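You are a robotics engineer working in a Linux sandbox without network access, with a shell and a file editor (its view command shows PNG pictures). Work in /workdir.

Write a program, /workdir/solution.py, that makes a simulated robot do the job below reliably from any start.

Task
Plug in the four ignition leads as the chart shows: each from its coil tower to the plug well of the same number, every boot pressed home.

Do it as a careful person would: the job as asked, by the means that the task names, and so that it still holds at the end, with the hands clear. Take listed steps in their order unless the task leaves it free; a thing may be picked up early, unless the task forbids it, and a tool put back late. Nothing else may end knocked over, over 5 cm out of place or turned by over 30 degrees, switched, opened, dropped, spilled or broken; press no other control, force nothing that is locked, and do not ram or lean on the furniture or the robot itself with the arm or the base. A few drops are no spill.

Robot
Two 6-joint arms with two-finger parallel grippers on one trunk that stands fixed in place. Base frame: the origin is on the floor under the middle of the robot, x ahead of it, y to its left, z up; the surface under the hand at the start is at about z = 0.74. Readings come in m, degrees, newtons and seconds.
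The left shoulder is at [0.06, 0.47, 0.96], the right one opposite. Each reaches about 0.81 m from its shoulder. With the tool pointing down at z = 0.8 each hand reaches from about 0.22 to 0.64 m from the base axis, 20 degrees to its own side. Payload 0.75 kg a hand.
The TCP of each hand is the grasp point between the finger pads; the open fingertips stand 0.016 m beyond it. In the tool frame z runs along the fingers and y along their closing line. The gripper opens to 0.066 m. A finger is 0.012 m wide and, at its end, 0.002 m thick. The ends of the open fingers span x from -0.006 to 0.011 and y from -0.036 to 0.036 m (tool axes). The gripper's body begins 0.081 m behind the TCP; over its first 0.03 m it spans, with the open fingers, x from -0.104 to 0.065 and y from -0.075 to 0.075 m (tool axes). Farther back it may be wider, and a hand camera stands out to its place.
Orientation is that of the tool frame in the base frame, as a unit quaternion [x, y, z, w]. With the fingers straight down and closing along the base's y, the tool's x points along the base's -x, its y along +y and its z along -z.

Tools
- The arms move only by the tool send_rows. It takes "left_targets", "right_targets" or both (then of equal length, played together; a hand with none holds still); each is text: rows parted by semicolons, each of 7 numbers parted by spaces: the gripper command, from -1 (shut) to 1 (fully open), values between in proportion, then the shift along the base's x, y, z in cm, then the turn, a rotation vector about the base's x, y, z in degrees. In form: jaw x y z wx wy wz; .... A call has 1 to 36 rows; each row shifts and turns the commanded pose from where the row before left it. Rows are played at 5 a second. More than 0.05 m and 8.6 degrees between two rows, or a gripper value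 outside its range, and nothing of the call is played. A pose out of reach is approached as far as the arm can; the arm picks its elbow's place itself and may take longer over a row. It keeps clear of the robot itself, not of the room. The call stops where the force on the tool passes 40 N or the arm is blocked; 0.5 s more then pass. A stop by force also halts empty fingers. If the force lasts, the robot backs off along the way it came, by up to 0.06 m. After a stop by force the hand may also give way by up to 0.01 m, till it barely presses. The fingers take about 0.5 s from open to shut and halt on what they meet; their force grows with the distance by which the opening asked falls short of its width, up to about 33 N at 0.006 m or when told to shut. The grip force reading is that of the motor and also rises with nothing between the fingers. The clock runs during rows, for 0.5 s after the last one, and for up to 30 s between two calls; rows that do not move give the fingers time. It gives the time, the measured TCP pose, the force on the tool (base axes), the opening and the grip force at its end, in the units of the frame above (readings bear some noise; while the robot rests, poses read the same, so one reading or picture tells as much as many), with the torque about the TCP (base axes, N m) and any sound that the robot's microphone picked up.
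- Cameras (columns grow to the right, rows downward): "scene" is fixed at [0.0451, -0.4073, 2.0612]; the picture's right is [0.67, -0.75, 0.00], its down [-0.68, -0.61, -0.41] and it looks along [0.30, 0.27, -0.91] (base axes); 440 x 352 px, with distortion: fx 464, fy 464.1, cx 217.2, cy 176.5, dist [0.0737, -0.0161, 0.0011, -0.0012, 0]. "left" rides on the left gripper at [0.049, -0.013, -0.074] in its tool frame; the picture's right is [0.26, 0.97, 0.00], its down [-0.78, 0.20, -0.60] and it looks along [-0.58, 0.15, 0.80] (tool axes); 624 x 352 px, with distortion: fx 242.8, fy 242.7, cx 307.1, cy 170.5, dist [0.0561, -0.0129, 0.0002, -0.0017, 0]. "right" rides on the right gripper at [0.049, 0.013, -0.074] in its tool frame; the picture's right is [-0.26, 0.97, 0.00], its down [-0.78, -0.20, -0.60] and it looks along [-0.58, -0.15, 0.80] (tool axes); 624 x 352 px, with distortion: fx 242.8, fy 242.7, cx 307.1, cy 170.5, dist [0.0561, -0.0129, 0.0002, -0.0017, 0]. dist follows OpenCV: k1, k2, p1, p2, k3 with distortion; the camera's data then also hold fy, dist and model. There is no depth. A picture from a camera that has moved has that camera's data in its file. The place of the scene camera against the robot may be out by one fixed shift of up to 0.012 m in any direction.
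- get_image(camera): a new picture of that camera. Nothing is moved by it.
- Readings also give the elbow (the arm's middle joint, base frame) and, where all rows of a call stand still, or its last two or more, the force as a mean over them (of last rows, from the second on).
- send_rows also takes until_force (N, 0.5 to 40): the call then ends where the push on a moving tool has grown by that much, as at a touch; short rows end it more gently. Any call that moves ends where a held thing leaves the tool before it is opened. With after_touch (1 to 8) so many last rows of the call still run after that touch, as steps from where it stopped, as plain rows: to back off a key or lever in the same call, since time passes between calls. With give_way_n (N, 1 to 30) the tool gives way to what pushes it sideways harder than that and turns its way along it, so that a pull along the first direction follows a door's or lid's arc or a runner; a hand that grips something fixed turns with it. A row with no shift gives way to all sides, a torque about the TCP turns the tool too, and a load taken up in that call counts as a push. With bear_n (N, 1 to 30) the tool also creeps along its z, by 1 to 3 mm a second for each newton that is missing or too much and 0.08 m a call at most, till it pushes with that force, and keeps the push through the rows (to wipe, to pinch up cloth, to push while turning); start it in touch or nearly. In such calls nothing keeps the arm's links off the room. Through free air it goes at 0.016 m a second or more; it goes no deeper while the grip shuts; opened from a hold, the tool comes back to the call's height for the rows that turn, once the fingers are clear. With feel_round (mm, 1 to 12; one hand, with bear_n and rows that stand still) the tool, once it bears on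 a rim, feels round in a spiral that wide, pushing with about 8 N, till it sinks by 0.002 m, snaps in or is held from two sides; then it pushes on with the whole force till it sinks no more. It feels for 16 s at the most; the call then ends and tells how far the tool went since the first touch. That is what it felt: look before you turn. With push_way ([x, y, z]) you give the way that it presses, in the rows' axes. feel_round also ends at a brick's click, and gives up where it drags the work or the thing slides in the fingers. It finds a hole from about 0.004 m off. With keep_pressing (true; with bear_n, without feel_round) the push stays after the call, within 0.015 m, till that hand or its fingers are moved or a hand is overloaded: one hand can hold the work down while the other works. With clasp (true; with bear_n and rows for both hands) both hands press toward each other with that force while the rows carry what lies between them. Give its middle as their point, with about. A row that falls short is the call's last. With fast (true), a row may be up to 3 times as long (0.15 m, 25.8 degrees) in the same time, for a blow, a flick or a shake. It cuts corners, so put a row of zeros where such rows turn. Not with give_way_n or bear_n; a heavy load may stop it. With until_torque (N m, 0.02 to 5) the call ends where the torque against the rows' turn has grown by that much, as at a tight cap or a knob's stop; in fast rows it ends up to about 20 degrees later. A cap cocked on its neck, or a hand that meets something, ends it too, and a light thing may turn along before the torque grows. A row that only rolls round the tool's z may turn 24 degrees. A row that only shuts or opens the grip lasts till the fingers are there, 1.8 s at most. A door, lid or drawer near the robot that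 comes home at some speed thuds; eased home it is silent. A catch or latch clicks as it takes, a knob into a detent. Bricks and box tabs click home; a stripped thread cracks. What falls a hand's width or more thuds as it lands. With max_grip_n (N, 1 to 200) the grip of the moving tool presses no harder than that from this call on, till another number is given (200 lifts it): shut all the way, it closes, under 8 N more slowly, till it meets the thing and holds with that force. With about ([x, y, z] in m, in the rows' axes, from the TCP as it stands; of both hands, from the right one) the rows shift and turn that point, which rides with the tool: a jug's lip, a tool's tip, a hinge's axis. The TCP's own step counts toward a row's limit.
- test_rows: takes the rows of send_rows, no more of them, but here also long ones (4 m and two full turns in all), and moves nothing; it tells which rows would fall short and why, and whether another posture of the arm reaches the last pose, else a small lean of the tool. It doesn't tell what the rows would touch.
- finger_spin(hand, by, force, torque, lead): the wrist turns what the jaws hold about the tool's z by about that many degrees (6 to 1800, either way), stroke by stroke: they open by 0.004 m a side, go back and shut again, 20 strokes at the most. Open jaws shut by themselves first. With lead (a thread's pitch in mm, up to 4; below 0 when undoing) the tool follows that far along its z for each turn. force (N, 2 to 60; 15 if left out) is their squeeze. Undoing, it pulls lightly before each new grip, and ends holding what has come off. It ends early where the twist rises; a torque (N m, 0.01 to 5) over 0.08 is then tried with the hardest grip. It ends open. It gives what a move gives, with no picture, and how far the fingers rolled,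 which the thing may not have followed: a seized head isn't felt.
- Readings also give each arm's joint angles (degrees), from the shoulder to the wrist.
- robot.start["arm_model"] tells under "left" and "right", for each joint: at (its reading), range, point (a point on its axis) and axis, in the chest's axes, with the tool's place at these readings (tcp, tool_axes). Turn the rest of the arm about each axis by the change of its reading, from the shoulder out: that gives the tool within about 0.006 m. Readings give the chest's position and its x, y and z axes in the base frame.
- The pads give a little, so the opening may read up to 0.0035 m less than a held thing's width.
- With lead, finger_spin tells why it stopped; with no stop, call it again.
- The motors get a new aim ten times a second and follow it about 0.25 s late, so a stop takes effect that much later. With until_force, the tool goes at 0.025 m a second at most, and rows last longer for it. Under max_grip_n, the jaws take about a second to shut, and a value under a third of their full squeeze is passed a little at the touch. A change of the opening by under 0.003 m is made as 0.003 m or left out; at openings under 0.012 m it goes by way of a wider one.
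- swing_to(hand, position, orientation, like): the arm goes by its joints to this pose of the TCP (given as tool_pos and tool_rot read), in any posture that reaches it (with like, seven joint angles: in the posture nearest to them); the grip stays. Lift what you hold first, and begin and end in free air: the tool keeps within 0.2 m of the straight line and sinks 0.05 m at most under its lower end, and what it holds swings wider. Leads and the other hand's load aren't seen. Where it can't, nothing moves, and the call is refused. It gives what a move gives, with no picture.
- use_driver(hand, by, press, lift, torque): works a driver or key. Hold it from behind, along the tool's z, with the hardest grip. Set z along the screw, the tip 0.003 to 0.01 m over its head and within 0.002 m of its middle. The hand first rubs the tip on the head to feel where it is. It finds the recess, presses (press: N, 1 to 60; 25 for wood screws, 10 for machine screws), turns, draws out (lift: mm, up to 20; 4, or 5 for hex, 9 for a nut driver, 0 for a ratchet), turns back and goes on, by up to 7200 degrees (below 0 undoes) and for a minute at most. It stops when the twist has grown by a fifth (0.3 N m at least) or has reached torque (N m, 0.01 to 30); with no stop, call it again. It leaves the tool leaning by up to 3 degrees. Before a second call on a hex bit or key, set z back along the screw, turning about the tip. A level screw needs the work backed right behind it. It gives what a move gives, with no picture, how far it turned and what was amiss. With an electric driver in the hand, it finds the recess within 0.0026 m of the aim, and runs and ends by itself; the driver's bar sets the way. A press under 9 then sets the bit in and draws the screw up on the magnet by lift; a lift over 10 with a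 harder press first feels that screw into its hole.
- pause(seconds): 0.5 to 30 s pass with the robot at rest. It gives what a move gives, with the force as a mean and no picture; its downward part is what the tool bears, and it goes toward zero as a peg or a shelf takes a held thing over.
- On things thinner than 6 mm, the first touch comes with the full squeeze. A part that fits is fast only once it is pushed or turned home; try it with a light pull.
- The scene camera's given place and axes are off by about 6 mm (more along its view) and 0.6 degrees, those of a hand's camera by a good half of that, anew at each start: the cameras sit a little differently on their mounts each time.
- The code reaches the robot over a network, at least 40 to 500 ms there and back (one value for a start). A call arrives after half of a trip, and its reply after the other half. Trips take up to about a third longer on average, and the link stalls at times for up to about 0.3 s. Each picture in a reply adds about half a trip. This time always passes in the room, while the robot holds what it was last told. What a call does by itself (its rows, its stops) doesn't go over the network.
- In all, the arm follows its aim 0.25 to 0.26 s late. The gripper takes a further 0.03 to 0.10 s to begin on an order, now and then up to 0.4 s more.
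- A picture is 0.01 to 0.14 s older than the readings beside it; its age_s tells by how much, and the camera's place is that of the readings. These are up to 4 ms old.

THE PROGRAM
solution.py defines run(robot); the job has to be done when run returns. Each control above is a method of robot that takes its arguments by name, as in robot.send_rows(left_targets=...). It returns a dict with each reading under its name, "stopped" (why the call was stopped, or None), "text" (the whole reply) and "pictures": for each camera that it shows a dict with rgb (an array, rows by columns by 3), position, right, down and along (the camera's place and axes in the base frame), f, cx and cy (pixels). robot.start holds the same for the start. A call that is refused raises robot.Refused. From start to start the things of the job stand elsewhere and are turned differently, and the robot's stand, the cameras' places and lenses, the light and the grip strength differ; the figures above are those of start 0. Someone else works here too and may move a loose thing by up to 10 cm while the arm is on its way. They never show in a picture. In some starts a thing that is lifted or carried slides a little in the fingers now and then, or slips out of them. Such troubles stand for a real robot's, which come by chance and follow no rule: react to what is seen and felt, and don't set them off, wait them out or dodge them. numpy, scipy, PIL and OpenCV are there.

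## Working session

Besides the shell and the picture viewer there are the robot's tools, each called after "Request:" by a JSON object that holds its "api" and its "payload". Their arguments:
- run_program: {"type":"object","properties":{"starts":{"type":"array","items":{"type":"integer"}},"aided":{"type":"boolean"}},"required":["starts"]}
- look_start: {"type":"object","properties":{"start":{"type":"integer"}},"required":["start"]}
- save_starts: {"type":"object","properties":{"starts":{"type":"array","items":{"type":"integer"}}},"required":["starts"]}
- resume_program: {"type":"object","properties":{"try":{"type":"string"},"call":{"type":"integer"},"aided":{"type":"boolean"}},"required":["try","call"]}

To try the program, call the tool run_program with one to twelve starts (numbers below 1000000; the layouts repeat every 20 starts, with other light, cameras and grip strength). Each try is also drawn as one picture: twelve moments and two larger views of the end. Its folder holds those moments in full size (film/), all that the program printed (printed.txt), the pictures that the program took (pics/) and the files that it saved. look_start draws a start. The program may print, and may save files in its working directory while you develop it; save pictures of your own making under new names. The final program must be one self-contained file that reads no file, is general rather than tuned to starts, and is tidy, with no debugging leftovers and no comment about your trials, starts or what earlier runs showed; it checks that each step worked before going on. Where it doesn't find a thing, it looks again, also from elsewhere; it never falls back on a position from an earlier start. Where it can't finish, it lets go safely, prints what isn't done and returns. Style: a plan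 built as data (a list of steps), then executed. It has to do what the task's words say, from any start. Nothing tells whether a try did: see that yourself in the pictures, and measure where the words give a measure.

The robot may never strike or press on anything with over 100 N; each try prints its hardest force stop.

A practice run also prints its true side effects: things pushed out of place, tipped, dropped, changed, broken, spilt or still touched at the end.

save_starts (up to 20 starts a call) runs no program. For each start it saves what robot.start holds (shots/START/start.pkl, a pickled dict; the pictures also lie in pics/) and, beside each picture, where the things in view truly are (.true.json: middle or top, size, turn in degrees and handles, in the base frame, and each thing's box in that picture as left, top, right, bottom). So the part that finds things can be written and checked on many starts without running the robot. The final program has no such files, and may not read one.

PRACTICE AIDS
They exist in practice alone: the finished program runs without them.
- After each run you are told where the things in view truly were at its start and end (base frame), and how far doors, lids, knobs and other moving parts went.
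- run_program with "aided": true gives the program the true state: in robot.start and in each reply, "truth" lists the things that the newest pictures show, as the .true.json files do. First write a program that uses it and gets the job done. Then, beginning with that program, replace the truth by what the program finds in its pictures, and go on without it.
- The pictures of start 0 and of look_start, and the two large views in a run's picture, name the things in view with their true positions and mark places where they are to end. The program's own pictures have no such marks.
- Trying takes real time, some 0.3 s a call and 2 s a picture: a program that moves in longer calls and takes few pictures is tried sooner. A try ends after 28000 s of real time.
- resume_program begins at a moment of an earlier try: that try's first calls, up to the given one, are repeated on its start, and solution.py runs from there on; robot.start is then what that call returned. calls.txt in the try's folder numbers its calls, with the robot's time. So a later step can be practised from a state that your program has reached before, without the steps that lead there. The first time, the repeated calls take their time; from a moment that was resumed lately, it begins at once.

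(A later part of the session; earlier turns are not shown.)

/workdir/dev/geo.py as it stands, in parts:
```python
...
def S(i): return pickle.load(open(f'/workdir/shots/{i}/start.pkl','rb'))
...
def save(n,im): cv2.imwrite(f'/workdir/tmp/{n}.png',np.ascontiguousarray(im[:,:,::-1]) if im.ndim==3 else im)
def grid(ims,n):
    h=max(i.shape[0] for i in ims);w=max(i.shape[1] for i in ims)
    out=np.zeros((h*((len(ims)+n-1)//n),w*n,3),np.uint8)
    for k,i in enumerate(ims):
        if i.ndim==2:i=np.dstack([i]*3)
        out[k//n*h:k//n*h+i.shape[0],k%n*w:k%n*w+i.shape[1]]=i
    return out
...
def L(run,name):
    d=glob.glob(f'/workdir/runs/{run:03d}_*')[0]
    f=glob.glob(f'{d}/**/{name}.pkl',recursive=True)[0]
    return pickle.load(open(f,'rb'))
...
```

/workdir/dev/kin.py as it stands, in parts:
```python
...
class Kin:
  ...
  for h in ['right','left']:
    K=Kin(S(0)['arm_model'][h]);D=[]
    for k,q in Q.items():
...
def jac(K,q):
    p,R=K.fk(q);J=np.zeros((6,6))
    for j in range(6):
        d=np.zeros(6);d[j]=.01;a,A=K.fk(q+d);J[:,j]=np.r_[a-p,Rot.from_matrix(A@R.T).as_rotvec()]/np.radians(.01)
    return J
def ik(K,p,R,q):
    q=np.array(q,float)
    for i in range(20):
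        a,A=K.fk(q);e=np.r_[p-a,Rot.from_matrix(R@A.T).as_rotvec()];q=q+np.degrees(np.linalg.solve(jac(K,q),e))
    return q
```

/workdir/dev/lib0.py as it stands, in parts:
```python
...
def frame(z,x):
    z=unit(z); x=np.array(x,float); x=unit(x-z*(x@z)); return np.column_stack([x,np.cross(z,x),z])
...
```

Request:
{"api": "resume_program", "payload": {"try": "runs/007_start0", "call": 38, "aided": true}}

```text
start 0: the program ran to its end; ended at 43 s after 23 calls; force stops 0; side effects: il lead coil is still touched; picture: runs/009_start0/film.png
truly, at the start (base frame, m): red ignition lead middle [0.449, -0.093, 0.744]; red long boot middle [0.447, 0.248, 0.75], turned -91.0 degrees; red short boot middle [0.45, -0.422, 0.75], turned 91.0 degrees; yellow ignition lead middle [0.317, -0.123, 0.744]; yellow long boot middle [0.304, 0.197, 0.75], turned -84.0 degrees; yellow short boot middle [0.33, -0.432, 0.75], turned -134.0 degrees; green ignition lead middle [0.425, -0.096, 0.745]; green long boot middle [0.43, 0.145, 0.75], turned -92.0 degrees; green short boot middle [0.42, -0.325, 0.75], turned -101.0 degrees; blue ignition lead middle [0.349, -0.139, 0.745]; blue long boot middle [0.35, 0.087, 0.75], turned -93.0 degrees; blue short boot middle [0.347, -0.353, 0.75], turned 83.0 degrees
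truly, at the end (base frame, m): red ignition lead middle [0.449, -0.093, 0.744]; red long boot middle [0.447, 0.248, 0.75], turned -91.0 degrees; red short boot middle [0.45, -0.422, 0.75], turned 96.0 degrees; yellow ignition lead middle [0.317, -0.123, 0.744]; yellow long boot middle [0.304, 0.197, 0.75], turned -84.0 degrees; green ignition lead middle [0.511, -0.146, 0.874]; green long boot middle [0.447, 0.032, 0.764], turned -42.0 degrees; green short boot middle [0.54, -0.275, 0.821], turned -135.0 degrees; blue ignition lead middle [0.349, -0.139, 0.745]; blue long boot middle [0.35, 0.087, 0.75], turned -93.0 degrees; blue short boot middle [0.347, -0.353, 0.75], turned 83.0 degrees; lead chart middle [0.853, -0.021, 0.873], turned -104.0 degrees
. -2.] [0.5408, -0.2555, 0.8423] [-2.5, -1.1, 6.7] 0.0197 []
mv [ 0.  0. -2.] [0.5409, -0.2556, 0.8404] [-0.8, -1.1, 6.8] 0.0197 []
mv [ 0.  0. -2.] [0.5408, -0.2556, 0.8384] [-1.5, -0.2, 6.1] 0.0197 []
mv [-2.9165 -1.7735 -6.3653] [0.5408, -0.2553, 0.8372] [0.6, 0.2, 6.8] 0.0197 []
[-0.372, 0.812, 0.18, 0.412] [0.32, -0.18, 0.13] [-1.1306  0.4921  0.434 ]
mv [-2.9074 -1.7836 -6.3326] [0.5406, -0.2551, 0.8368] [0.0, -1.2, 11.1] 0.0197 []
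[-0.379, 0.811, 0.176, 0.41] [0.25, -0.19, 0.14] [-1.1245  0.4863  0.4332]
   centre [ 0.542 -0.274  0.826] tip [ 0.542 -0.274  0.796] tilt 2
mv [-2.8881 -1.793  -6.2828] [0.5403, -0.2551, 0.8363] [4.1, 1.3, 13.3] 0.0197 []
[-0.383, 0.81, 0.174, 0.409] [0.46, -0.3, 0.25] [-1.1156  0.4763  0.4332]
mv [-2.8761 -1.7953 -6.2474] [0.5401, -0.2547, 0.836] [4.6, 1.8, 16.4] 0.0197 []
[-0.386, 0.809, 0.172, 0.408] [0.58, -0.36, 0.26] [-1.1091  0.4692  0.4346]
   centre [ 0.541 -0.274  0.825] tip [ 0.54  -0.275  0.795] tilt 2
mv [-2.8626 -1.8017 -6.2199] [0.5397, -0.2546, 0.8357] [5.4, 2.5, 20.2] 0.0197 []
[-0.391, 0.809, 0.17, 0.405] [0.74, -0.39, 0.26] [-1.1017  0.4685  0.429 ]
mv [-2.8463 -1.8008 -6.1827] [0.5397, -0.2548, 0.8355] [2.6, 2.4, 25.9] 0.0197 []
[-0.394, 0.808, 0.168, 0.404] [0.77, -0.37, 0.23] [-1.097   0.4517  0.4389]
   centre [ 0.541 -0.274  0.825] tip [ 0.541 -0.275  0.796] tilt 2
mv [-2.83   -1.8041 -6.1567] [0.5391, -0.2548, 0.8338] [9.1, 5.5, 24.4] 0.0199 []
[-0.4, 0.808, 0.161, 0.402] [0.86, -0.4, 0.29] [-1.0919  0.4465  0.4379]
mv [-2.7977 -1.813  -6.0745] [0.5387, -0.255, 0.8331] [6.7, 3.3, 28.6] 0.0199 []
[-0.405, 0.807, 0.158, 0.399] [0.92, -0.34, 0.35] [-1.0712  0.4424  0.4271]
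   centre [ 0.541 -0.274  0.822] tip [ 0.542 -0.275  0.792] tilt 2
mv [-2.7755 -1.8141 -6.0125] [0.5385, -0.2553, 0.8326] [9.4, 5.8, 31.8] 0.0199 ['heard: snap']
[-0.407, 0.807, 0.155, 0.398] [0.92, -0.3, 0.42] [-1.0574  0.4336  0.4261]
mv [-2.7641 -1.8118 -5.972 ] [0.5385, -0.2552, 0.8323] [9.9, 4.8, 37.3] 0.0201 []
[-0.411, 0.807, 0.151, 0.396] [1.01, -0.18, 0.43] [-1.0469  0.4323  0.4223]
   centre [ 0.54  -0.275  0.821] tip [ 0.54  -0.276  0.791] tilt 2
mv [-2.7431 -1.81   -5.9201] [0.5384, -0.2553, 0.8318] [9.9, 6.6, 38.7] 0.0201 []
[-0.414, 0.807, 0.148, 0.395] [1.02, -0.2, 0.45] [-1.0336  0.4263  0.4195]
mv [-2.7154 -1.8093 -5.8844] [0.539, -0.2549, 0.8301] [4.0, 1.8, 1.0] 0.0201 []
[-0.414, 0.807, 0.148, 0.394] [0.43, -0.03, 0.15] [-1.0233  0.42    0.416 ]
   centre [ 0.54  -0.275  0.821] tip [ 0.54  -0.276  0.792] tilt 2
```

```bash
cd /workdir/dev; python3 - <<'E'
from kin import *
import re
K=Kin(S(0)['arm_model']['right'])
ls=open(glob.glob('../runs/009_*')[0]+'/printed.txt').read().split('\n')
f=lambda s:np.array(s.replace(',',' ').split(),float)
pc=None;q=np.array([14,30,112,112,30,-138.]);A=[];B=[]
for i,l in enumerate(ls):
    if l.startswith('mv') and ls[i+1].startswith('['):
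        a=re.findall(r'\[(.*?)\]',l);b=re.findall(r'\[(.*?)\]',ls[i+1])
        d,p,F=f(a[0])/1000,f(a[1]),f(a[2]);R=Rot.from_quat(f(b[0])).as_matrix();T=f(b[1]);w=f(b[2])
        if pc is None: pc,Rc=p+np.array([0,0,-.004]),R
        else: pc=pc+d;Rc=Rot.from_rotvec(w,degrees=True).as_matrix()@Rc
        q=ik(K,p,R,q);qc=ik(K,pc,Rc,q);tau=jac(K,q).T@np.r_[F,T]
        print((q-qc).round(2),tau.round(2));A.append(np.radians(q-qc));B.append(tau)
A=np.array(A)[:-1];B=np.array(B)[:-1]
print([np.polyfit(A[:,j],B[:,j],1).round(2) for j in range(6)])
E
```

```text
[-0.   -0.6   0.01 -1.03 -0.19  1.17] [ 0.1  -3.86 -2.65  0.48  1.1  -0.01]
[ 0.09 -1.   -0.4  -1.2  -0.05  1.46] [-0.44 -5.97 -3.68  0.64  1.3  -0.06]
[ 0.1  -1.35 -0.66 -0.79  0.36  1.45] [-0.01 -7.83 -6.17  1.07  1.92 -0.09]
[ 0.17 -1.74 -0.93 -0.27  0.71  1.5 ] [ 0.13 -9.61 -7.47  1.32  2.38 -0.07]
[ 0.19 -2.19 -1.31 -0.84  0.99  2.43] [  0.3  -11.76  -9.09   1.68   2.88  -0.  ]
[ 0.16 -2.61 -1.56 -0.53  1.4   2.59] [  0.82 -14.36  -9.93   1.84   3.58   0.04]
[ 0.39 -3.04 -1.69  0.04  1.18  2.19] [  0.97 -14.54 -12.04   2.16   3.57   0.03]
[ 0.38 -3.49 -1.98 -0.39  1.45  2.83] [  0.49 -16.3  -12.3    2.23   3.75   0.06]
[ 0.41 -3.98 -2.09  0.18  1.68  2.82] [  1.18 -18.33 -14.46   2.51   4.29   0.04]
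[ 0.51 -4.5  -2.35  0.06  1.74  3.33] [  0.6  -21.13 -16.23   2.88   4.56   0.14]
[ 0.54 -4.98 -2.51  0.4   1.98  3.42] [  1.48 -21.95 -16.88   2.91   4.94   0.12]
[ 0.51 -5.14 -2.84  1.08  2.53  3.52] [ 0.15 -1.22 -2.03  0.46  0.54  0.11]
[array([139.79,  -0.14]), array([235.84,  -2.21]), array([330.01,  -1.99]), array([81.88,  2.36]), array([101.12,   1.31]), array([ 4.85, -0.18])]
```

```bash
cd /workdir; mkdir -p src; cat > src/a_geometry.py <<'E'
# ---------------------------------------------------------------- geometry

UP = np.array([0.0, 0.0, 1.0])
TOOL_DOWN = np.diag([-1.0, 1.0, -1.0])


def unit(v):
    return v / np.maximum(np.linalg.norm(v, axis=-1, keepdims=True), 1e-12)


def wrap(angle):
    return (angle + np.pi) % (2 * np.pi) - np.pi


def turn(rotvec):
    return cv2.Rodrigues(np.asarray(rotvec, float))[0]


def rotvec(matrix):
    return Rotation.from_matrix(matrix).as_rotvec()


def level(heading):
    return np.array([np.cos(heading), np.sin(heading), 0.0])


def pose(position=(0, 0, 0), axes=np.eye(3)):
    result = np.eye(4)
    result[:3, :3], result[:3, 3] = axes, position
    return result


def nudge(six):
    """The pose of a shift and a rotation vector."""
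    return pose(six[:3], turn(six[3:]))


def place(frame, points):
    return np.asarray(points) @ frame[:3, :3].T + frame[:3, 3]


def shifted(frame, by):
    return pose(frame[:3, 3] + by, frame[:3, :3])


def tool_axes(heading, lean, bank=0.0):
    """Fingers leaning from straight down towards a heading, closing across it."""
    return Rotation.from_euler("ZXY", [heading, bank, -lean]).as_matrix() @ TOOL_DOWN


def tool_angles(frame):
    heading, bank, lean = Rotation.from_matrix(frame[:3, :3] @ TOOL_DOWN).as_euler("ZXY")
    return np.array([heading, -lean, bank])


def tool_pose(where, heading, lean, point=(0, 0, 0)):
    """The tool pose that brings a point of the tool to a place."""
    axes = tool_axes(heading, lean)
    return pose(np.asarray(where) - axes @ point, axes)


def slopes(function, at, step=1e-5):
    """The value of a function and its Jacobian."""
    value = function(at)
    return value, np.stack([(function(at + step * e) - value) / step for e in np.eye(len(at))], -1)


class Arm:
    """Kinematics of one arm: waist, shoulder, elbow and a three-joint wrist."""

    JOINTS = [0, 1, 3, 4, 5, 6]

    def __init__(self, model, chest):
        self.limits = np.radians(model["range"])[self.JOINTS]
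        self.points = place(chest, model["point"])[self.JOINTS]
        self.axes = unit(np.array(model["axis"])[self.JOINTS] @ chest[:3, :3].T)
        axes = Rotation.from_matrix(np.transpose(model["tool_axes"])).as_matrix()
        self.tool = self.first_pose = chest @ pose(model["tcp"], axes)
        self.tool, self.points, self.axes = self.chain(-np.radians(model["at"])[self.JOINTS])
        self.shoulder, elbow, wrist = self.points[[1, 2, 4]]
        self.upper, self.fore = np.linalg.norm([elbow - self.shoulder, wrist - elbow], axis=1)
        self.wrist_in_tool = place(inv(self.tool), wrist)
        self.zero = self.arm_angles(elbow - self.shoulder, wrist - elbow)

    @staticmethod
    def arm_angles(upper, fore):
        rise = np.arctan2(upper[2], upper[0])
        return np.array([0.0, -rise, rise - np.arctan2(fore[2], fore[0])])

    def chain(self, joints):
        """The tool pose, and a point on and the direction of each joint's axis."""
        moved, points, axes = np.eye(4), [], []
        for point, axis, angle in zip(self.points, self.axes, joints):
            points.append(place(moved, point))
            axes.append(moved[:3, :3] @ axis)
            rotation = turn(axis * angle)
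            moved = moved @ pose(point - rotation @ point, rotation)
        return moved @ self.tool, np.array(points), np.array(axes)

    def forward(self, joints):
        return self.chain(joints)[0]

    def jacobian(self, joints):
        tool, points, axes = self.chain(joints)
        return np.hstack([np.cross(axes, tool[:3, 3] - points), axes]).T

    def bearing(self, position):
        return np.arctan2(*(position - self.shoulder)[1::-1])

    def inverse(self, tool):
        """Joint angles with the elbow up and the wrist bent forwards; straight if out of reach."""
        wrist = place(tool, self.wrist_in_tool)
        span = wrist - self.shoulder
        length = np.linalg.norm(span)
        a, b = self.upper, self.fore
        bend = np.arccos(np.clip((length**2 - a * a - b * b) / (2 * a * b), -1, 1))
        rise = np.arcsin(span[2] / length) + np.arctan2(b * np.sin(bend), a + b * np.cos(bend))
        first = np.array([self.bearing(wrist) * self.axes[0, 2], -rise, bend]) - self.zero
        straight, _, axes = self.chain(np.r_[first, 0, 0, 0])
        basis = np.column_stack([axes[3], axes[4], np.cross(axes[3], axes[4])])
        rest = basis.T @ tool[:3, :3] @ straight[:3, :3].T @ basis
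        last = Rotation.from_matrix(rest).as_euler("XYX")
        return np.r_[first, last * [1, 1, np.sign(axes[3] @ axes[5])]]

    def ease(self, tool):
        """How far (radians) a pose is from a joint limit, a straight elbow or a straight wrist."""
        joints = self.inverse(tool)
        margins = np.minimum(joints - self.limits[:, 0], self.limits[:, 1] - joints)
        return min(margins[[0, 1, 3, 4, 5]].min(), joints[2] - rad(16), joints[4] - rad(10))


E
cat > src/head.py <<'E'
"""Plug four ignition leads into their coil towers and plug wells."""
import cv2
import numpy as np
from numpy import radians as rad
from numpy.linalg import inv, norm
from scipy.spatial.transform import Rotation

E
cd dev; cat > t1.py <<'E'
from geo import *
exec(open('../src/head.py').read()+open('../src/a_geometry.py').read())
for h in ['left','right']:
    s=S(0);A=Arm(s['arm_model'][h],pose(s['chest position'],np.array(s['chest axes']).T))
    print(A.points,A.axes,A.zero,A.wrist_in_tool)
    for n in ([f'r{i}_right' for i in range(0,9,2)] if h=='right' else [f'l{i}_left' for i in range(0,7,2)]):
        st=L(4,n)['state'];T=pose(st[h+'_tool_pos'],Rot.from_quat(st[h+'_tool_rot']).as_matrix())
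        print(np.degrees(A.inverse(T)).round(1),st[h+'_joint angles'],np.abs(A.forward(A.inverse(T))-T).max(),np.degrees(tool_angles(T)))
E
python3 t1.py
```

```text
[[0.0599 0.4701 0.9119]
 [0.0599 0.4701 0.96  ]
 [0.1195 0.4701 1.26  ]
 [0.1194 0.4701 1.4599]
 [0.1193 0.4701 1.56  ]
 [0.1193 0.4701 1.6648]] [[ 0.      0.     -1.    ]
 [ 0.      1.      0.    ]
 [ 0.      1.      0.    ]
 [ 0.0002 -0.     -1.    ]
 [ 0.0001  1.     -0.    ]
 [-0.     -0.     -1.    ]] [ 0.     -1.3748 -0.1963] [-0.     -0.     -0.1998]
[40.7 25.2 61.4  0.8 93.6 20.4] [40.6, 25.2, 0.0, 61.4, 0.8, 93.7, 20.4] 6.994654742895588e-05 [-20.2789  -0.4633  -0.6651]
[36.1 50.6 41.8 -1.7 78.5 16. ] [36.1, 50.5, 0.0, 41.9, -1.8, 78.4, 16.0] 5.6080091652805156e-05 [-20.302    9.3674  -0.8892]
[30.4 69.  13.1  2.4 94.4  4.4] [30.4, 68.3, 0.0, 14.5, 2.4, 93.8, 4.4] 2.2861557734607518e-05 [-26.2292   3.3236  -2.6409]
[ 51.1  26.7 102.1  -3.8  61.  -42.3] [51.1, 26.8, 0.0, 102.1, -3.8, 61.1, -42.4] 0.00012672725041575073 [-95.0939  -9.3111  -4.4031]
[[ 0.0599 -0.4699  0.912 ]
 [ 0.0599 -0.4699  0.96  ]
 [ 0.1194 -0.4699  1.26  ]
 [ 0.1194 -0.4699  1.4601]
 [ 0.1194 -0.4699  1.5601]
 [ 0.1194 -0.4699  1.6649]] [[ 0.      0.      1.    ]
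 [-0.      1.      0.    ]
 [-0.      1.      0.    ]
 [-0.0001 -0.      1.    ]
 [-0.0001  1.     -0.    ]
 [-0.0001  0.      1.    ]] [ 0.     -1.375  -0.1959] [-0.0001 -0.     -0.1998]
[20.4 17.3 74.4  1.7 92.9 20.7] [20.4, 17.3, 0.0, 74.4, 1.8, 92.9, 20.8] 1.9915295860428728e-05 [-0.3435 -4.8148 -0.0144]
[ 13.8  58.5  26.3   2.7 104.9  14. ] [13.8, 58.7, 0.0, 25.9, 2.6, 105.2, 14.0] 7.864765783849315e-06 [ 0.2084 -9.9837  0.2483]
[ 26.1  34.4  76.1 -21.6  66.   83.9] [26.1, 34.4, 0.0, 76.1, -21.7, 66.0, 83.9] 5.799726517097259e-05 [-49.6582  20.3634  -0.1026]
[25.3 31.1 74.5 -0.3 64.4  5.1] [25.3, 31.1, 0.0, 74.4, -0.3, 64.4, 5.0] 3.6696842241612515e-06 [20.2855 10.1338  0.6356]
[ 13.4  19.2 118.8  16.3  41.7  90.9] [13.5, 19.2, 0.0, 118.8, 16.3, 41.6, 90.9] 9.25393461707058e-05 [-89.5782 -10.7961  -1.0181]
```

```bash
cd /workdir; ls; ls dev src runs tmp | head -150; cat src/head.py src/a_geometry.py
```

```text
dev
pics
runs
shots
solution.py
src
start0
tmp
dev:
ba.py
e1.py
e2.py
e3.py
e4.py
e4h.py
e5.py
geo.py
kin.py
kin0.py
lib0.py
t1.py

runs:
002_start1
003_start0
004_start0
005_start0
006_start0
007_start0
008_start0
009_start0

src:
a_geometry.py
head.py

tmp:
a.png
b.png
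ba.pkl
m.py
o.png
s0_left.png
s0_right.png
s0_scene.png
scenes0.png
scenes1.png
"""Plug four ignition leads into their coil towers and plug wells."""
import cv2
import numpy as np
from numpy import radians as rad
from numpy.linalg import inv, norm
from scipy.spatial.transform import Rotation

# ---------------------------------------------------------------- geometry

UP = np.array([0.0, 0.0, 1.0])
TOOL_DOWN = np.diag([-1.0, 1.0, -1.0])


def unit(v):
    return v / np.maximum(np.linalg.norm(v, axis=-1, keepdims=True), 1e-12)


def wrap(angle):
    return (angle + np.pi) % (2 * np.pi) - np.pi


def turn(rotvec):
    return cv2.Rodrigues(np.asarray(rotvec, float))[0]


def rotvec(matrix):
    return Rotation.from_matrix(matrix).as_rotvec()


def level(heading):
    return np.array([np.cos(heading), np.sin(heading), 0.0])


def pose(position=(0, 0, 0), axes=np.eye(3)):
    result = np.eye(4)
    result[:3, :3], result[:3, 3] = axes, position
    return result


def nudge(six):
    """The pose of a shift and a rotation vector."""
    return pose(six[:3], turn(six[3:]))


def place(frame, points):
    return np.asarray(points) @ frame[:3, :3].T + frame[:3, 3]


def shifted(frame, by):
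    return pose(frame[:3, 3] + by, frame[:3, :3])


def tool_axes(heading, lean, bank=0.0):
    """Fingers leaning from straight down towards a heading, closing across it."""
    return Rotation.from_euler("ZXY", [heading, bank, -lean]).as_matrix() @ TOOL_DOWN


def tool_angles(frame):
    heading, bank, lean = Rotation.from_matrix(frame[:3, :3] @ TOOL_DOWN).as_euler("ZXY")
    return np.array([heading, -lean, bank])


def tool_pose(where, heading, lean, point=(0, 0, 0)):
    """The tool pose that brings a point of the tool to a place."""
    axes = tool_axes(heading, lean)
    return pose(np.asarray(where) - axes @ point, axes)


def slopes(function, at, step=1e-5):
    """The value of a function and its Jacobian."""
    value = function(at)
    return value, np.stack([(function(at + step * e) - value) / step for e in np.eye(len(at))], -1)


class Arm:
    """Kinematics of one arm: waist, shoulder, elbow and a three-joint wrist."""

    JOINTS = [0, 1, 3, 4, 5, 6]

    def __init__(self, model, chest):
        self.limits = np.radians(model["range"])[self.JOINTS]
        self.points = place(chest, model["point"])[self.JOINTS]
        self.axes = unit(np.array(model["axis"])[self.JOINTS] @ chest[:3, :3].T)
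        axes = Rotation.from_matrix(np.transpose(model["tool_axes"])).as_matrix()
        self.tool = self.first_pose = chest @ pose(model["tcp"], axes)
        self.tool, self.points, self.axes = self.chain(-np.radians(model["at"])[self.JOINTS])
        self.shoulder, elbow, wrist = self.points[[1, 2, 4]]
        self.upper, self.fore = np.linalg.norm([elbow - self.shoulder, wrist - elbow], axis=1)
        self.wrist_in_tool = place(inv(self.tool), wrist)
        self.zero = self.arm_angles(elbow - self.shoulder, wrist - elbow)

    @staticmethod
    def arm_angles(upper, fore):
        rise = np.arctan2(upper[2], upper[0])
        return np.array([0.0, -rise, rise - np.arctan2(fore[2], fore[0])])

    def chain(self, joints):
        """The tool pose, and a point on and the direction of each joint's axis."""
        moved, points, axes = np.eye(4), [], []
        for point, axis, angle in zip(self.points, self.axes, joints):
            points.append(place(moved, point))
            axes.append(moved[:3, :3] @ axis)
            rotation = turn(axis * angle)
            moved = moved @ pose(point - rotation @ point, rotation)
        return moved @ self.tool, np.array(points), np.array(axes)

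    def forward(self, joints):
        return self.chain(joints)[0]

    def jacobian(self, joints):
        tool, points, axes = self.chain(joints)
        return np.hstack([np.cross(axes, tool[:3, 3] - points), axes]).T

    def bearing(self, position):
        return np.arctan2(*(position - self.shoulder)[1::-1])

    def inverse(self, tool):
        """Joint angles with the elbow up and the wrist bent forwards; straight if out of reach."""
        wrist = place(tool, self.wrist_in_tool)
        span = wrist - self.shoulder
        length = np.linalg.norm(span)
        a, b = self.upper, self.fore
        bend = np.arccos(np.clip((length**2 - a * a - b * b) / (2 * a * b), -1, 1))
        rise = np.arcsin(span[2] / length) + np.arctan2(b * np.sin(bend), a + b * np.cos(bend))
        first = np.array([self.bearing(wrist) * self.axes[0, 2], -rise, bend]) - self.zero
        straight, _, axes = self.chain(np.r_[first, 0, 0, 0])
        basis = np.column_stack([axes[3], axes[4], np.cross(axes[3], axes[4])])
        rest = basis.T @ tool[:3, :3] @ straight[:3, :3].T @ basis
        last = Rotation.from_matrix(rest).as_euler("XYX")
        return np.r_[first, last * [1, 1, np.sign(axes[3] @ axes[5])]]

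    def ease(self, tool):
        """How far (radians) a pose is from a joint limit, a straight elbow or a straight wrist."""
        joints = self.inverse(tool)
        margins = np.minimum(joints - self.limits[:, 0], self.limits[:, 1] - joints)
        return min(margins[[0, 1, 3, 4, 5]].min(), joints[2] - rad(16), joints[4] - rad(10))
```

```bash
cd /workdir; cat dev/geo.py; cat dev/lib0.py; cat solution.py | head -150
```

```text
import numpy as np, cv2, pickle, json
from scipy.spatial.transform import Rotation as Rot
np.set_printoptions(precision=4,suppress=True,linewidth=200)
def S(i): return pickle.load(open(f'/workdir/shots/{i}/start.pkl','rb'))
def truth(i):
    T={}
    for c in ['scene','left','right']:
        for t in json.load(open(f'/workdir/shots/{i}/pics/000_{c}.true.json'))['things']: T[t['name']]=t
    return T
def KD(p): return np.array([[p['f'],0,p['cx']],[0,p.get('fy',p['f']),p['cy']],[0,0,1.]]), np.array(p.get('dist',[0]*5),float)
def CR(p): return np.column_stack([p['right'],p['down'],p['along']])
def rays(p,uv):
    K,D=KD(p); n=cv2.undistortPoints(np.array(uv,float).reshape(-1,1,2),K,D).reshape(-1,2)
    d=np.column_stack([n,np.ones(len(n))])@CR(p).T
    return d/np.linalg.norm(d,axis=1,keepdims=True)
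def proj(p,X):
    K,D=KD(p); Y=(np.array(X,float).reshape(-1,3)-p['position'])@CR(p)
    return cv2.projectPoints(Y,np.zeros(3),np.zeros(3),K,D)[0].reshape(-1,2)
def onz(p,uv,z):
    d=rays(p,uv); o=np.array(p['position']); return o+d*((z-o[2])/d[:,2])[:,None]
def tri(obs):
    A=np.zeros((3,3));b=np.zeros(3)
    for p,uv in obs:
        d=rays(p,[uv])[0];M=np.eye(3)-np.outer(d,d);A+=M;b+=M@p['position']
    return np.linalg.solve(A,b)
def ortho(p,z,x0,x1,y0,y1,res):
    xs=np.arange(x1,x0,-res);ys=np.arange(y1,y0,-res)
    X,Y=np.meshgrid(xs,ys,indexing='ij')
    uv=proj(p,np.stack([X,Y,X*0+z],-1)).reshape(X.shape+(2,)).astype(np.float32)
    return cv2.remap(p['rgb'],uv[...,0],uv[...,1],cv2.INTER_CUBIC)
def save(n,im): cv2.imwrite(f'/workdir/tmp/{n}.png',np.ascontiguousarray(im[:,:,::-1]) if im.ndim==3 else im)
def grid(ims,n):
    h=max(i.shape[0] for i in ims);w=max(i.shape[1] for i in ims)
    out=np.zeros((h*((len(ims)+n-1)//n),w*n,3),np.uint8)
    for k,i in enumerate(ims):
        if i.ndim==2:i=np.dstack([i]*3)
        out[k//n*h:k//n*h+i.shape[0],k%n*w:k%n*w+i.shape[1]]=i
    return out
import glob,os
def L(run,name):
    d=glob.glob(f'/workdir/runs/{run:03d}_*')[0]
    f=glob.glob(f'{d}/**/{name}.pkl',recursive=True)[0]
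    return pickle.load(open(f,'rb'))
def up(im,k=2): return cv2.resize(im,None,fx=k,fy=k,interpolation=cv2.INTER_CUBIC)
import numpy as np, cv2, pickle, time
from scipy.spatial.transform import Rotation as Rot
np.set_printoptions(precision=4,suppress=True,linewidth=200)
def unit(v): v=np.array(v,float); return v/np.linalg.norm(v)
def frame(z,x):
    z=unit(z); x=np.array(x,float); x=unit(x-z*(x@z)); return np.column_stack([x,np.cross(z,x),z])
def heading(a): return np.array([np.cos(np.radians(a)),np.sin(np.radians(a)),0])
def lean(az,tilt):
    """tool z leaning `tilt` deg from straight down toward heading az; tool x back"""
    u=heading(az);t=np.radians(tilt)
    return frame(u*np.sin(t)+[0,0,-np.cos(t)], -u*np.cos(t)+np.array([0,0,-np.sin(t)]))
class Bot:
    def __init__(s,robot):
        s.r=robot; s.last=robot.start; s.jaw={'left':1.,'right':1.}; s.n=0
        s.cmd={h:s.pose(h) for h in ('left','right')}
    def pose(s,h): return np.array(s.last[h+'_tool_pos']),Rot.from_quat(s.last[h+'_tool_rot']).as_matrix()
    def rows(s,h,p,R,step=.04,turn=8,n=1):
        p0,R0=s.cmd[h]; d=np.array(p)-p0; w=Rot.from_matrix(R@R0.T).as_rotvec(degrees=True)
        n=max(n,int(np.ceil(max(np.linalg.norm(d)/step,np.linalg.norm(w)/turn))))
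        return [np.r_[s.jaw[h],d*100/n,w/n]]*n
    def send(s,h,rows,**k):
        s.last=s.r.send_rows(**{h+'_targets':';'.join(' '.join(f'{v:.4f}' for v in r) for r in rows)},**k); return s.last
    def go(s,h,p,R=None,step=.04,turn=8,hold=0,**k):
        if R is None: R=s.cmd[h][1]
        rows=s.rows(h,p,R,step,turn)+[np.r_[s.jaw[h],np.zeros(6)]]*hold
        for i in range(0,len(rows),36):
            r=s.send(h,rows[i:i+36],**k)
            if r['stopped']: break
        s.cmd[h]=(np.array(p,float),R)
        q,Q=s.pose(h)
        print(h,'go',np.array(p),'err mm',((q-p)*1000).round(1),'deg',Rot.from_matrix(Q@R.T).as_rotvec(degrees=True).round(1),'F',r[h+'_contact_force'],'J',r[h+'_joint angles'],r['stopped'],'t',r['t'])
        if r['stopped']: print(r['text']); s.cmd[h]=s.pose(h)
        return r
    def grip(s,h,j,**k):
        s.jaw[h]=j; r=s.send(h,[np.r_[j,np.zeros(6)]],**k); print('grip',r[h+'_gripper_width'],r[h+'_grasp_force']); return r
    def pic(s,c,name=None):
        r=s.r.get_image(camera=c); s.n+=1
        d=dict(r['pictures'][c]); d['state']={k:v for k,v in s.last.items() if k not in('pictures','text')}; d['truth']=r.get('truth')
        pickle.dump(d,open(f'{name or s.n}_{c}.pkl','wb')); return d
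CAM={'left':np.array([0.049,-0.013,-0.074]),'right':np.array([0.049,0.013,-0.074])}
def view(b,h,target,dist,az,tilt,name,ahead=18):
    """camera at dist from target; target seen `ahead` degrees from the tool z toward -x"""
    R=lean(az,tilt); a=np.radians(ahead)
    d=R@np.array([-np.sin(a),0,np.cos(a)])
    p=np.array(target)-d*dist-R@CAM[h]
    b.go(h,p,R); return b.pic(h,name)
ERR={'right':(Rot.from_rotvec([4.7,-2.3,-3.2],degrees=True).as_matrix(),np.array([0,.004,-.002])),'left':(Rot.from_rotvec([-.3,-2.3,-1.1],degrees=True).as_matrix(),np.array([.001,-.007,.003]))}
def tocmd(h,p,R): return np.array(p)-ERR[h][1],ERR[h][0].T@R
def settle(b,h,p,R,tol=.0006,n=8,gain=1.):
    for i in range(n):
        q,Q=b.pose(h); e=p-q; w=Rot.from_matrix(R@Q.T).as_rotvec(degrees=True)
        print('   settle',(e*1000).round(1),w.round(1),b.last[h+'_contact_force'])
        if np.linalg.norm(e)<tol and np.linalg.norm(w)<.7: break
        b.send(h,[np.r_[b.jaw[h],e*100*gain,w*gain]])
        b.cmd[h]=(b.cmd[h][0]+e*gain,Rot.from_rotvec(w*gain,degrees=True).as_matrix()@b.cmd[h][1])
def goto(b,h,p,R,pt=(0,0,0),fine=False,**k):
    p,R=tocmd(h,np.array(p)-R@np.array(pt),R); r=b.go(h,p,R,**k)
    if fine: settle(b,h,p,R)
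    return r
def showt(b,name):
    for t in b.last['truth']:
        if name in t['name']: print('   TRUE',t['name'],t['centre'],t.get('yaw'),t.get('tilt'))
import numpy as np, cv2, pickle, time
from scipy.spatial.transform import Rotation as Rot
np.set_printoptions(precision=4,suppress=True,linewidth=200)
def unit(v): v=np.array(v,float); return v/np.linalg.norm(v)
def frame(z,x):
    z=unit(z); x=np.array(x,float); x=unit(x-z*(x@z)); return np.column_stack([x,np.cross(z,x),z])
def heading(a): return np.array([np.cos(np.radians(a)),np.sin(np.radians(a)),0])
def lean(az,tilt):
    """tool z leaning `tilt` deg from straight down toward heading az; tool x back"""
    u=heading(az);t=np.radians(tilt)
    return frame(u*np.sin(t)+[0,0,-np.cos(t)], -u*np.cos(t)+np.array([0,0,-np.sin(t)]))
class Bot:
    def __init__(s,robot):
        s.r=robot; s.last=robot.start; s.jaw={'left':1.,'right':1.}; s.n=0
        s.cmd={h:s.pose(h) for h in ('left','right')}
    def pose(s,h): return np.array(s.last[h+'_tool_pos']),Rot.from_quat(s.last[h+'_tool_rot']).as_matrix()
    def rows(s,h,p,R,step=.04,turn=8,n=1):
        p0,R0=s.cmd[h]; d=np.array(p)-p0; w=Rot.from_matrix(R@R0.T).as_rotvec(degrees=True)
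        n=max(n,int(np.ceil(max(np.linalg.norm(d)/step,np.linalg.norm(w)/turn))))
        return [np.r_[s.jaw[h],d*100/n,w/n]]*n
    def send(s,h,rows,**k):
        s.last=s.r.send_rows(**{h+'_targets':';'.join(' '.join(f'{v:.4f}' for v in r) for r in rows)},**k); return s.last
    def go(s,h,p,R=None,step=.04,turn=8,hold=0,**k):
        if R is None: R=s.cmd[h][1]
        rows=s.rows(h,p,R,step,turn)+[np.r_[s.jaw[h],np.zeros(6)]]*hold
        for i in range(0,len(rows),36):
            r=s.send(h,rows[i:i+36],**k)
            if r['stopped']: break
        s.cmd[h]=(np.array(p,float),R)
        q,Q=s.pose(h)
        print(h,'go',np.array(p),'err mm',((q-p)*1000).round(1),'deg',Rot.from_matrix(Q@R.T).as_rotvec(degrees=True).round(1),'F',r[h+'_contact_force'],'J',r[h+'_joint angles'],r['stopped'],'t',r['t'])
        if r['stopped']: print(r['text']); s.cmd[h]=s.pose(h)
        return r
    def grip(s,h,j,**k):
        s.jaw[h]=j; r=s.send(h,[np.r_[j,np.zeros(6)]],**k); print('grip',r[h+'_gripper_width'],r[h+'_grasp_force']); return r
    def pic(s,c,name=None):
        r=s.r.get_image(camera=c); s.n+=1
        d=dict(r['pictures'][c]); d['state']={k:v for k,v in s.last.items() if k not in('pictures','text')}; d['truth']=r.get('truth')
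        pickle.dump(d,open(f'{name or s.n}_{c}.pkl','wb')); return d
CAM={'left':np.array([0.049,-0.013,-0.074]),'right':np.array([0.049,0.013,-0.074])}
def view(b,h,target,dist,az,tilt,name,ahead=18):
    """camera at dist from target; target seen `ahead` degrees from the tool z toward -x"""
    R=lean(az,tilt); a=np.radians(ahead)
    d=R@np.array([-np.sin(a),0,np.cos(a)])
    p=np.array(target)-d*dist-R@CAM[h]
    b.go(h,p,R); return b.pic(h,name)
ERR={'right':(Rot.from_rotvec([4.7,-2.3,-3.2],degrees=True).as_matrix(),np.array([0,.004,-.002])),'left':(Rot.from_rotvec([-.3,-2.3,-1.1],degrees=True).as_matrix(),np.array([.001,-.007,.003]))}
def tocmd(h,p,R): return np.array(p)-ERR[h][1],ERR[h][0].T@R
def settle(b,h,p,R,tol=.0006,n=8,gain=1.):
    for i in range(n):
        q,Q=b.pose(h); e=p-q; w=Rot.from_matrix(R@Q.T).as_rotvec(degrees=True)
        print('   settle',(e*1000).round(1),w.round(1),b.last[h+'_contact_force'])
        if np.linalg.norm(e)<tol and np.linalg.norm(w)<.7: break
        b.send(h,[np.r_[b.jaw[h],e*100*gain,w*gain]])
        b.cmd[h]=(b.cmd[h][0]+e*gain,Rot.from_rotvec(w*gain,degrees=True).as_matrix()@b.cmd[h][1])
def goto(b,h,p,R,pt=(0,0,0),fine=False,**k):
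    p,R=tocmd(h,np.array(p)-R@np.array(pt),R); r=b.go(h,p,R,**k)
    if fine: settle(b,h,p,R)
    return r
def showt(b,name):
    for t in b.last['truth']:
        if name in t['name']: print('   TRUE',t['name'],t['centre'],t.get('yaw'),t.get('tilt'))
class Kin:
    def __init__(s,m):
        k=[0,1,3,4,5,6]
        s.at=np.array(m['at'])[k];s.pt=np.array(m['point'])[k]+[0,0,.96];s.ax=np.array(m['axis'])[k];s.ax/=np.linalg.norm(s.ax,axis=1)[:,None]
        s.p=np.array(m['tcp'])+[0,0,.96];s.R=Rot.from_matrix(np.array(m['tool_axes']).T).as_matrix()
    def fk(s,q):
        p,R=s.p,s.R
        for j in range(5,-1,-1):
            M=Rot.from_rotvec(s.ax[j]*(q[j]-s.at[j]),degrees=True).as_matrix();p=s.pt[j]+M@(p-s.pt[j]);R=M@R
        return p,R
def jac(K,q):
    p,R=K.fk(q);J=np.zeros((6,6))
    for j in range(6):
        d=np.zeros(6);d[j]=.01;a,A=K.fk(q+d);J[:,j]=np.r_[a-p,Rot.from_matrix(A@R.T).as_rotvec()]/np.radians(.01)
    return J
def ik(K,p,R,q):
    q=np.array(q,float)
    for i in range(20):
        a,A=K.fk(q);e=np.r_[p-a,Rot.from_matrix(R@A.T).as_rotvec()];q=q+np.degrees(np.linalg.solve(jac(K,q),e))
    return q

AM={'left': {'at': [61.37, 21.77, 0.0, 62.8, 0.0, 96.45, 61.08], 'range': [[-175.0, 175.0], [-104.0, 70.0], [0.0, 0.0], [2.0, 178.0], [-175.0, 175.0], [-105.0, 126.0], [-175.0, 175.0]], 'point': [[0.06, 0.47, -0.0481], [0.06, 0.47, 0.0], [0.06, 0.47, 0.0], [0.1398, 0.3238, 0.2565], [0.2352, 0.1491, 0.2755], [0.2829, 0.0617, 0.285], [0.282, 0.0633, 0.1802]], 'axis': [[0.0, 0.0, -1.0], [0.8777, 0.4791, 0.0], [0.0, 0.0, 0.0], [0.8777, 0.4791, 0.0], [-0.477, 0.8738, -0.0948], [0.8777, 0.4791, -0.0001], [0.0086, -0.0156, 0.9998]], 'slides': [False, False, False, False, False, False, False], 'tcp': [0.2813, 0.0648, 0.0852], 'tool_axes': [[-1.0, 0.0042, 0.0078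], [0.0043, 0.9999, 0.0155], [-0.0078, 0.0156, -0.9998]]}, 'right': {'at': [40.76, 7.62, 0.0, 82.06, -0.09, 91.22, 40.56], 'range': [[-175.0, 175.0], [-104.0, 70.0], [0.0, 0.0], [2.0, 178.0], [-175.0, 175.0], [-105.0, 126.0], [-175.0, 175.0]], 'point': [[0.06, -0.47, -0.048], [0.06, -0.47, 0.0], [0.06, -0.47, 0.0], [0.1348, -0.4055, 0.2895], [0.2863, -0.2749, 0.2906], [0.3621, -0.2096, 0.2912], [0.3609, -0.2108, 0.1864]], 'axis': [[0.0, 0.0, 1.0], [-0.6529, 0.7574, 0.0], [0.0, 0.0, 0.0], [-0.6529, 0.7574, 0.0], [0.7574, 0.6529, 0.0057], [-0.6529, 0.7574, -0.0015], [-0.0108, -0.0113, -0.9999]], 'slides': [False, False, False, False, False, False, False], 'tcp': [0.36, -0.2119, 0.0914], 'tool_axes': [[-0.9999, -0.0026, 0.01], [-0.0027, 0.9999, -0.0113], [-0.01, -0.0113, -0.9999]]}}
def tr(b,h,name='green short'):
    r=b.r.get_image(camera=h); T={t['name']:t for t in r['truth']}
    c=np.array(T[name+' boot']['centre']); e=np.array(T[name.split()[0]+' ignition lead']['corners'][1 if 'short' in name else 0])
    tip=c+(c-e); print('   centre',c,'tip',tip,'tilt',T[name+' boot']['tilt']); return c,tip
def mv(b,h,d,w=(0,0,0),n=1,**k):
    r=b.send(h,[np.r_[b.jaw[h],np.array(d)*100/n,np.array(w)/n]]*n,**k)
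    ex=[l for l in r['text'].split('\n') if not l.startswith(('left','right','chest','t:'))]
    print('mv',np.array(d)*1000,r[h+'_tool_pos'],r[h+'_contact_force'],r[h+'_gripper_width'],ex); return r

def run(robot):
    b=Bot(robot); h='right'; b.jaw[h]=-1
    tr(b,h); K=Kin(AM[h])
    for i in range(3): mv(b,h,[0,0,-.002])
    for i in range(12):
        q=np.array(b.last[h+'_joint angles'])[[0,1,3,4,5,6]];J=jac(K,q);p,R=b.pose(h)
        F=np.array([0,0,-3.]);w=np.r_[F,np.cross(R@[.0025,0,.007],F)]
        d=J@((J.T@w)/np.array([43,265,227,10.4,37.1,10.4]))
        r=mv(b,h,d[:3],np.degrees(d[3:])); print(r['right_tool_rot'],r['right_ft_torque'],np.degrees(d[3:]))
        if i%2: tr(b,h)
        if r['stopped']: break
    b.pic(h,'c')
```

View /workdir/start0/pics/000_scene.png

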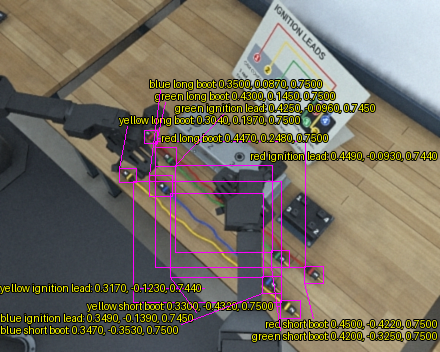

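```bash
cd /workdir/dev; python -c "
from geo import *
ims=[L(3,n)['rgb'] for n in ['coil_top_right','short_right','long_left','well_left']]
save('a',grid(ims,2))
ims=[L(5,'p3_right')['rgb'],L(6,'p2_right')['rgb'],L(6,'p6_right')['rgb'],L(7,'b_right')['rgb']]
save('b',grid(ims,2))
"; cat e2.py e3.py | head -80
```

```text
def run(robot):
    b=Bot(robot)
    b.go('left',[.3,.35,1.0],lean(-30,0))
    C=[.585,-.315,.81]
    view(b,'right',[.5,-.3,.75],.36,0,-5,'r0')
    view(b,'right',[.5,-.2,.75],.34,30,0,'r1')
    view(b,'right',C,.17,0,-10,'r2')
    view(b,'right',C,.16,0,15,'r3')
    view(b,'right',C,.16,-50,20,'r4')
    view(b,'right',C,.17,60,25,'r5')
    view(b,'right',[.57,-.22,.8],.2,20,10,'r6')
    view(b,'right',[.57,-.125,.8],.15,30,5,'r7')
    view(b,'right',[.42,-.325,.75],.14,-90,-12,'r8',ahead=15)
    b.go('right',[.3,-.4,1.0],lean(0,0))
    view(b,'left',[.48,.12,.75],.36,-20,0,'l0')
    view(b,'left',[.5,.05,.75],.3,-50,15,'l1')
    view(b,'left',[.57,.1,.8],.18,-20,10,'l2')
    view(b,'left',[.57,.1,.8],.18,-80,30,'l3')
    view(b,'left',[.57,.145,.8],.125,-20,0,'l4')
    b.go('left',[.4,.2,.9],lean(0,0))
    view(b,'left',[.304,.197,.75],.14,0,-12,'l5',ahead=15)
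    view(b,'left',[.304,.197,.75],.14,-90,-12,'l6',ahead=15)
OFF=np.array([.0125,-.001,0.])
def run(robot):
    b=Bot(robot); h='right'; th=52
    G=np.array([.0025,0,.007]); pin=np.array([np.sin(np.radians(th)),0,np.cos(np.radians(th))])
    b.go('left',[.35,.2,1.0],lean(-30,0))
    R=lean(90,-(90-th)); c=np.array([.42,-.3245,.75])+OFF
    b.jaw[h]=0.0
    goto(b,h,c+[0,0,.06],R,G)
    goto(b,h,c+[0,0,.025],R,G); b.pic(h,'p1')
    for z in (.015,.01,.005,0,-.005):
        goto(b,h,c+[0,0,z],R,G)
    b.pic(h,'p2')
    b.grip(h,-1); b.pic(h,'p3'); showt(b,'green')
    goto(b,h,c+[0,0,.10],R,G); b.pic(h,'p4')
    goto(b,h,c+[0.03,0.02,.15],lean(90,0),G)
    R2=lean(45,th); T=np.array([.5412,-.2747,.805])
    goto(b,h,[.47,-.30,.90],lean(60,th),G); b.pic(h,'p5'); b.pic('scene','p5')
    goto(b,h,T+[-.02,-.02,.07],R2,G); b.pic(h,'p6'); showt(b,'green')
    goto(b,h,T+[0,0,.042],R2,G); b.pic(h,'p7'); showt(b,'green')
    goto(b,'left',[.44,-.1,.92],lean(-60,35)); b.pic('left','p7')
```

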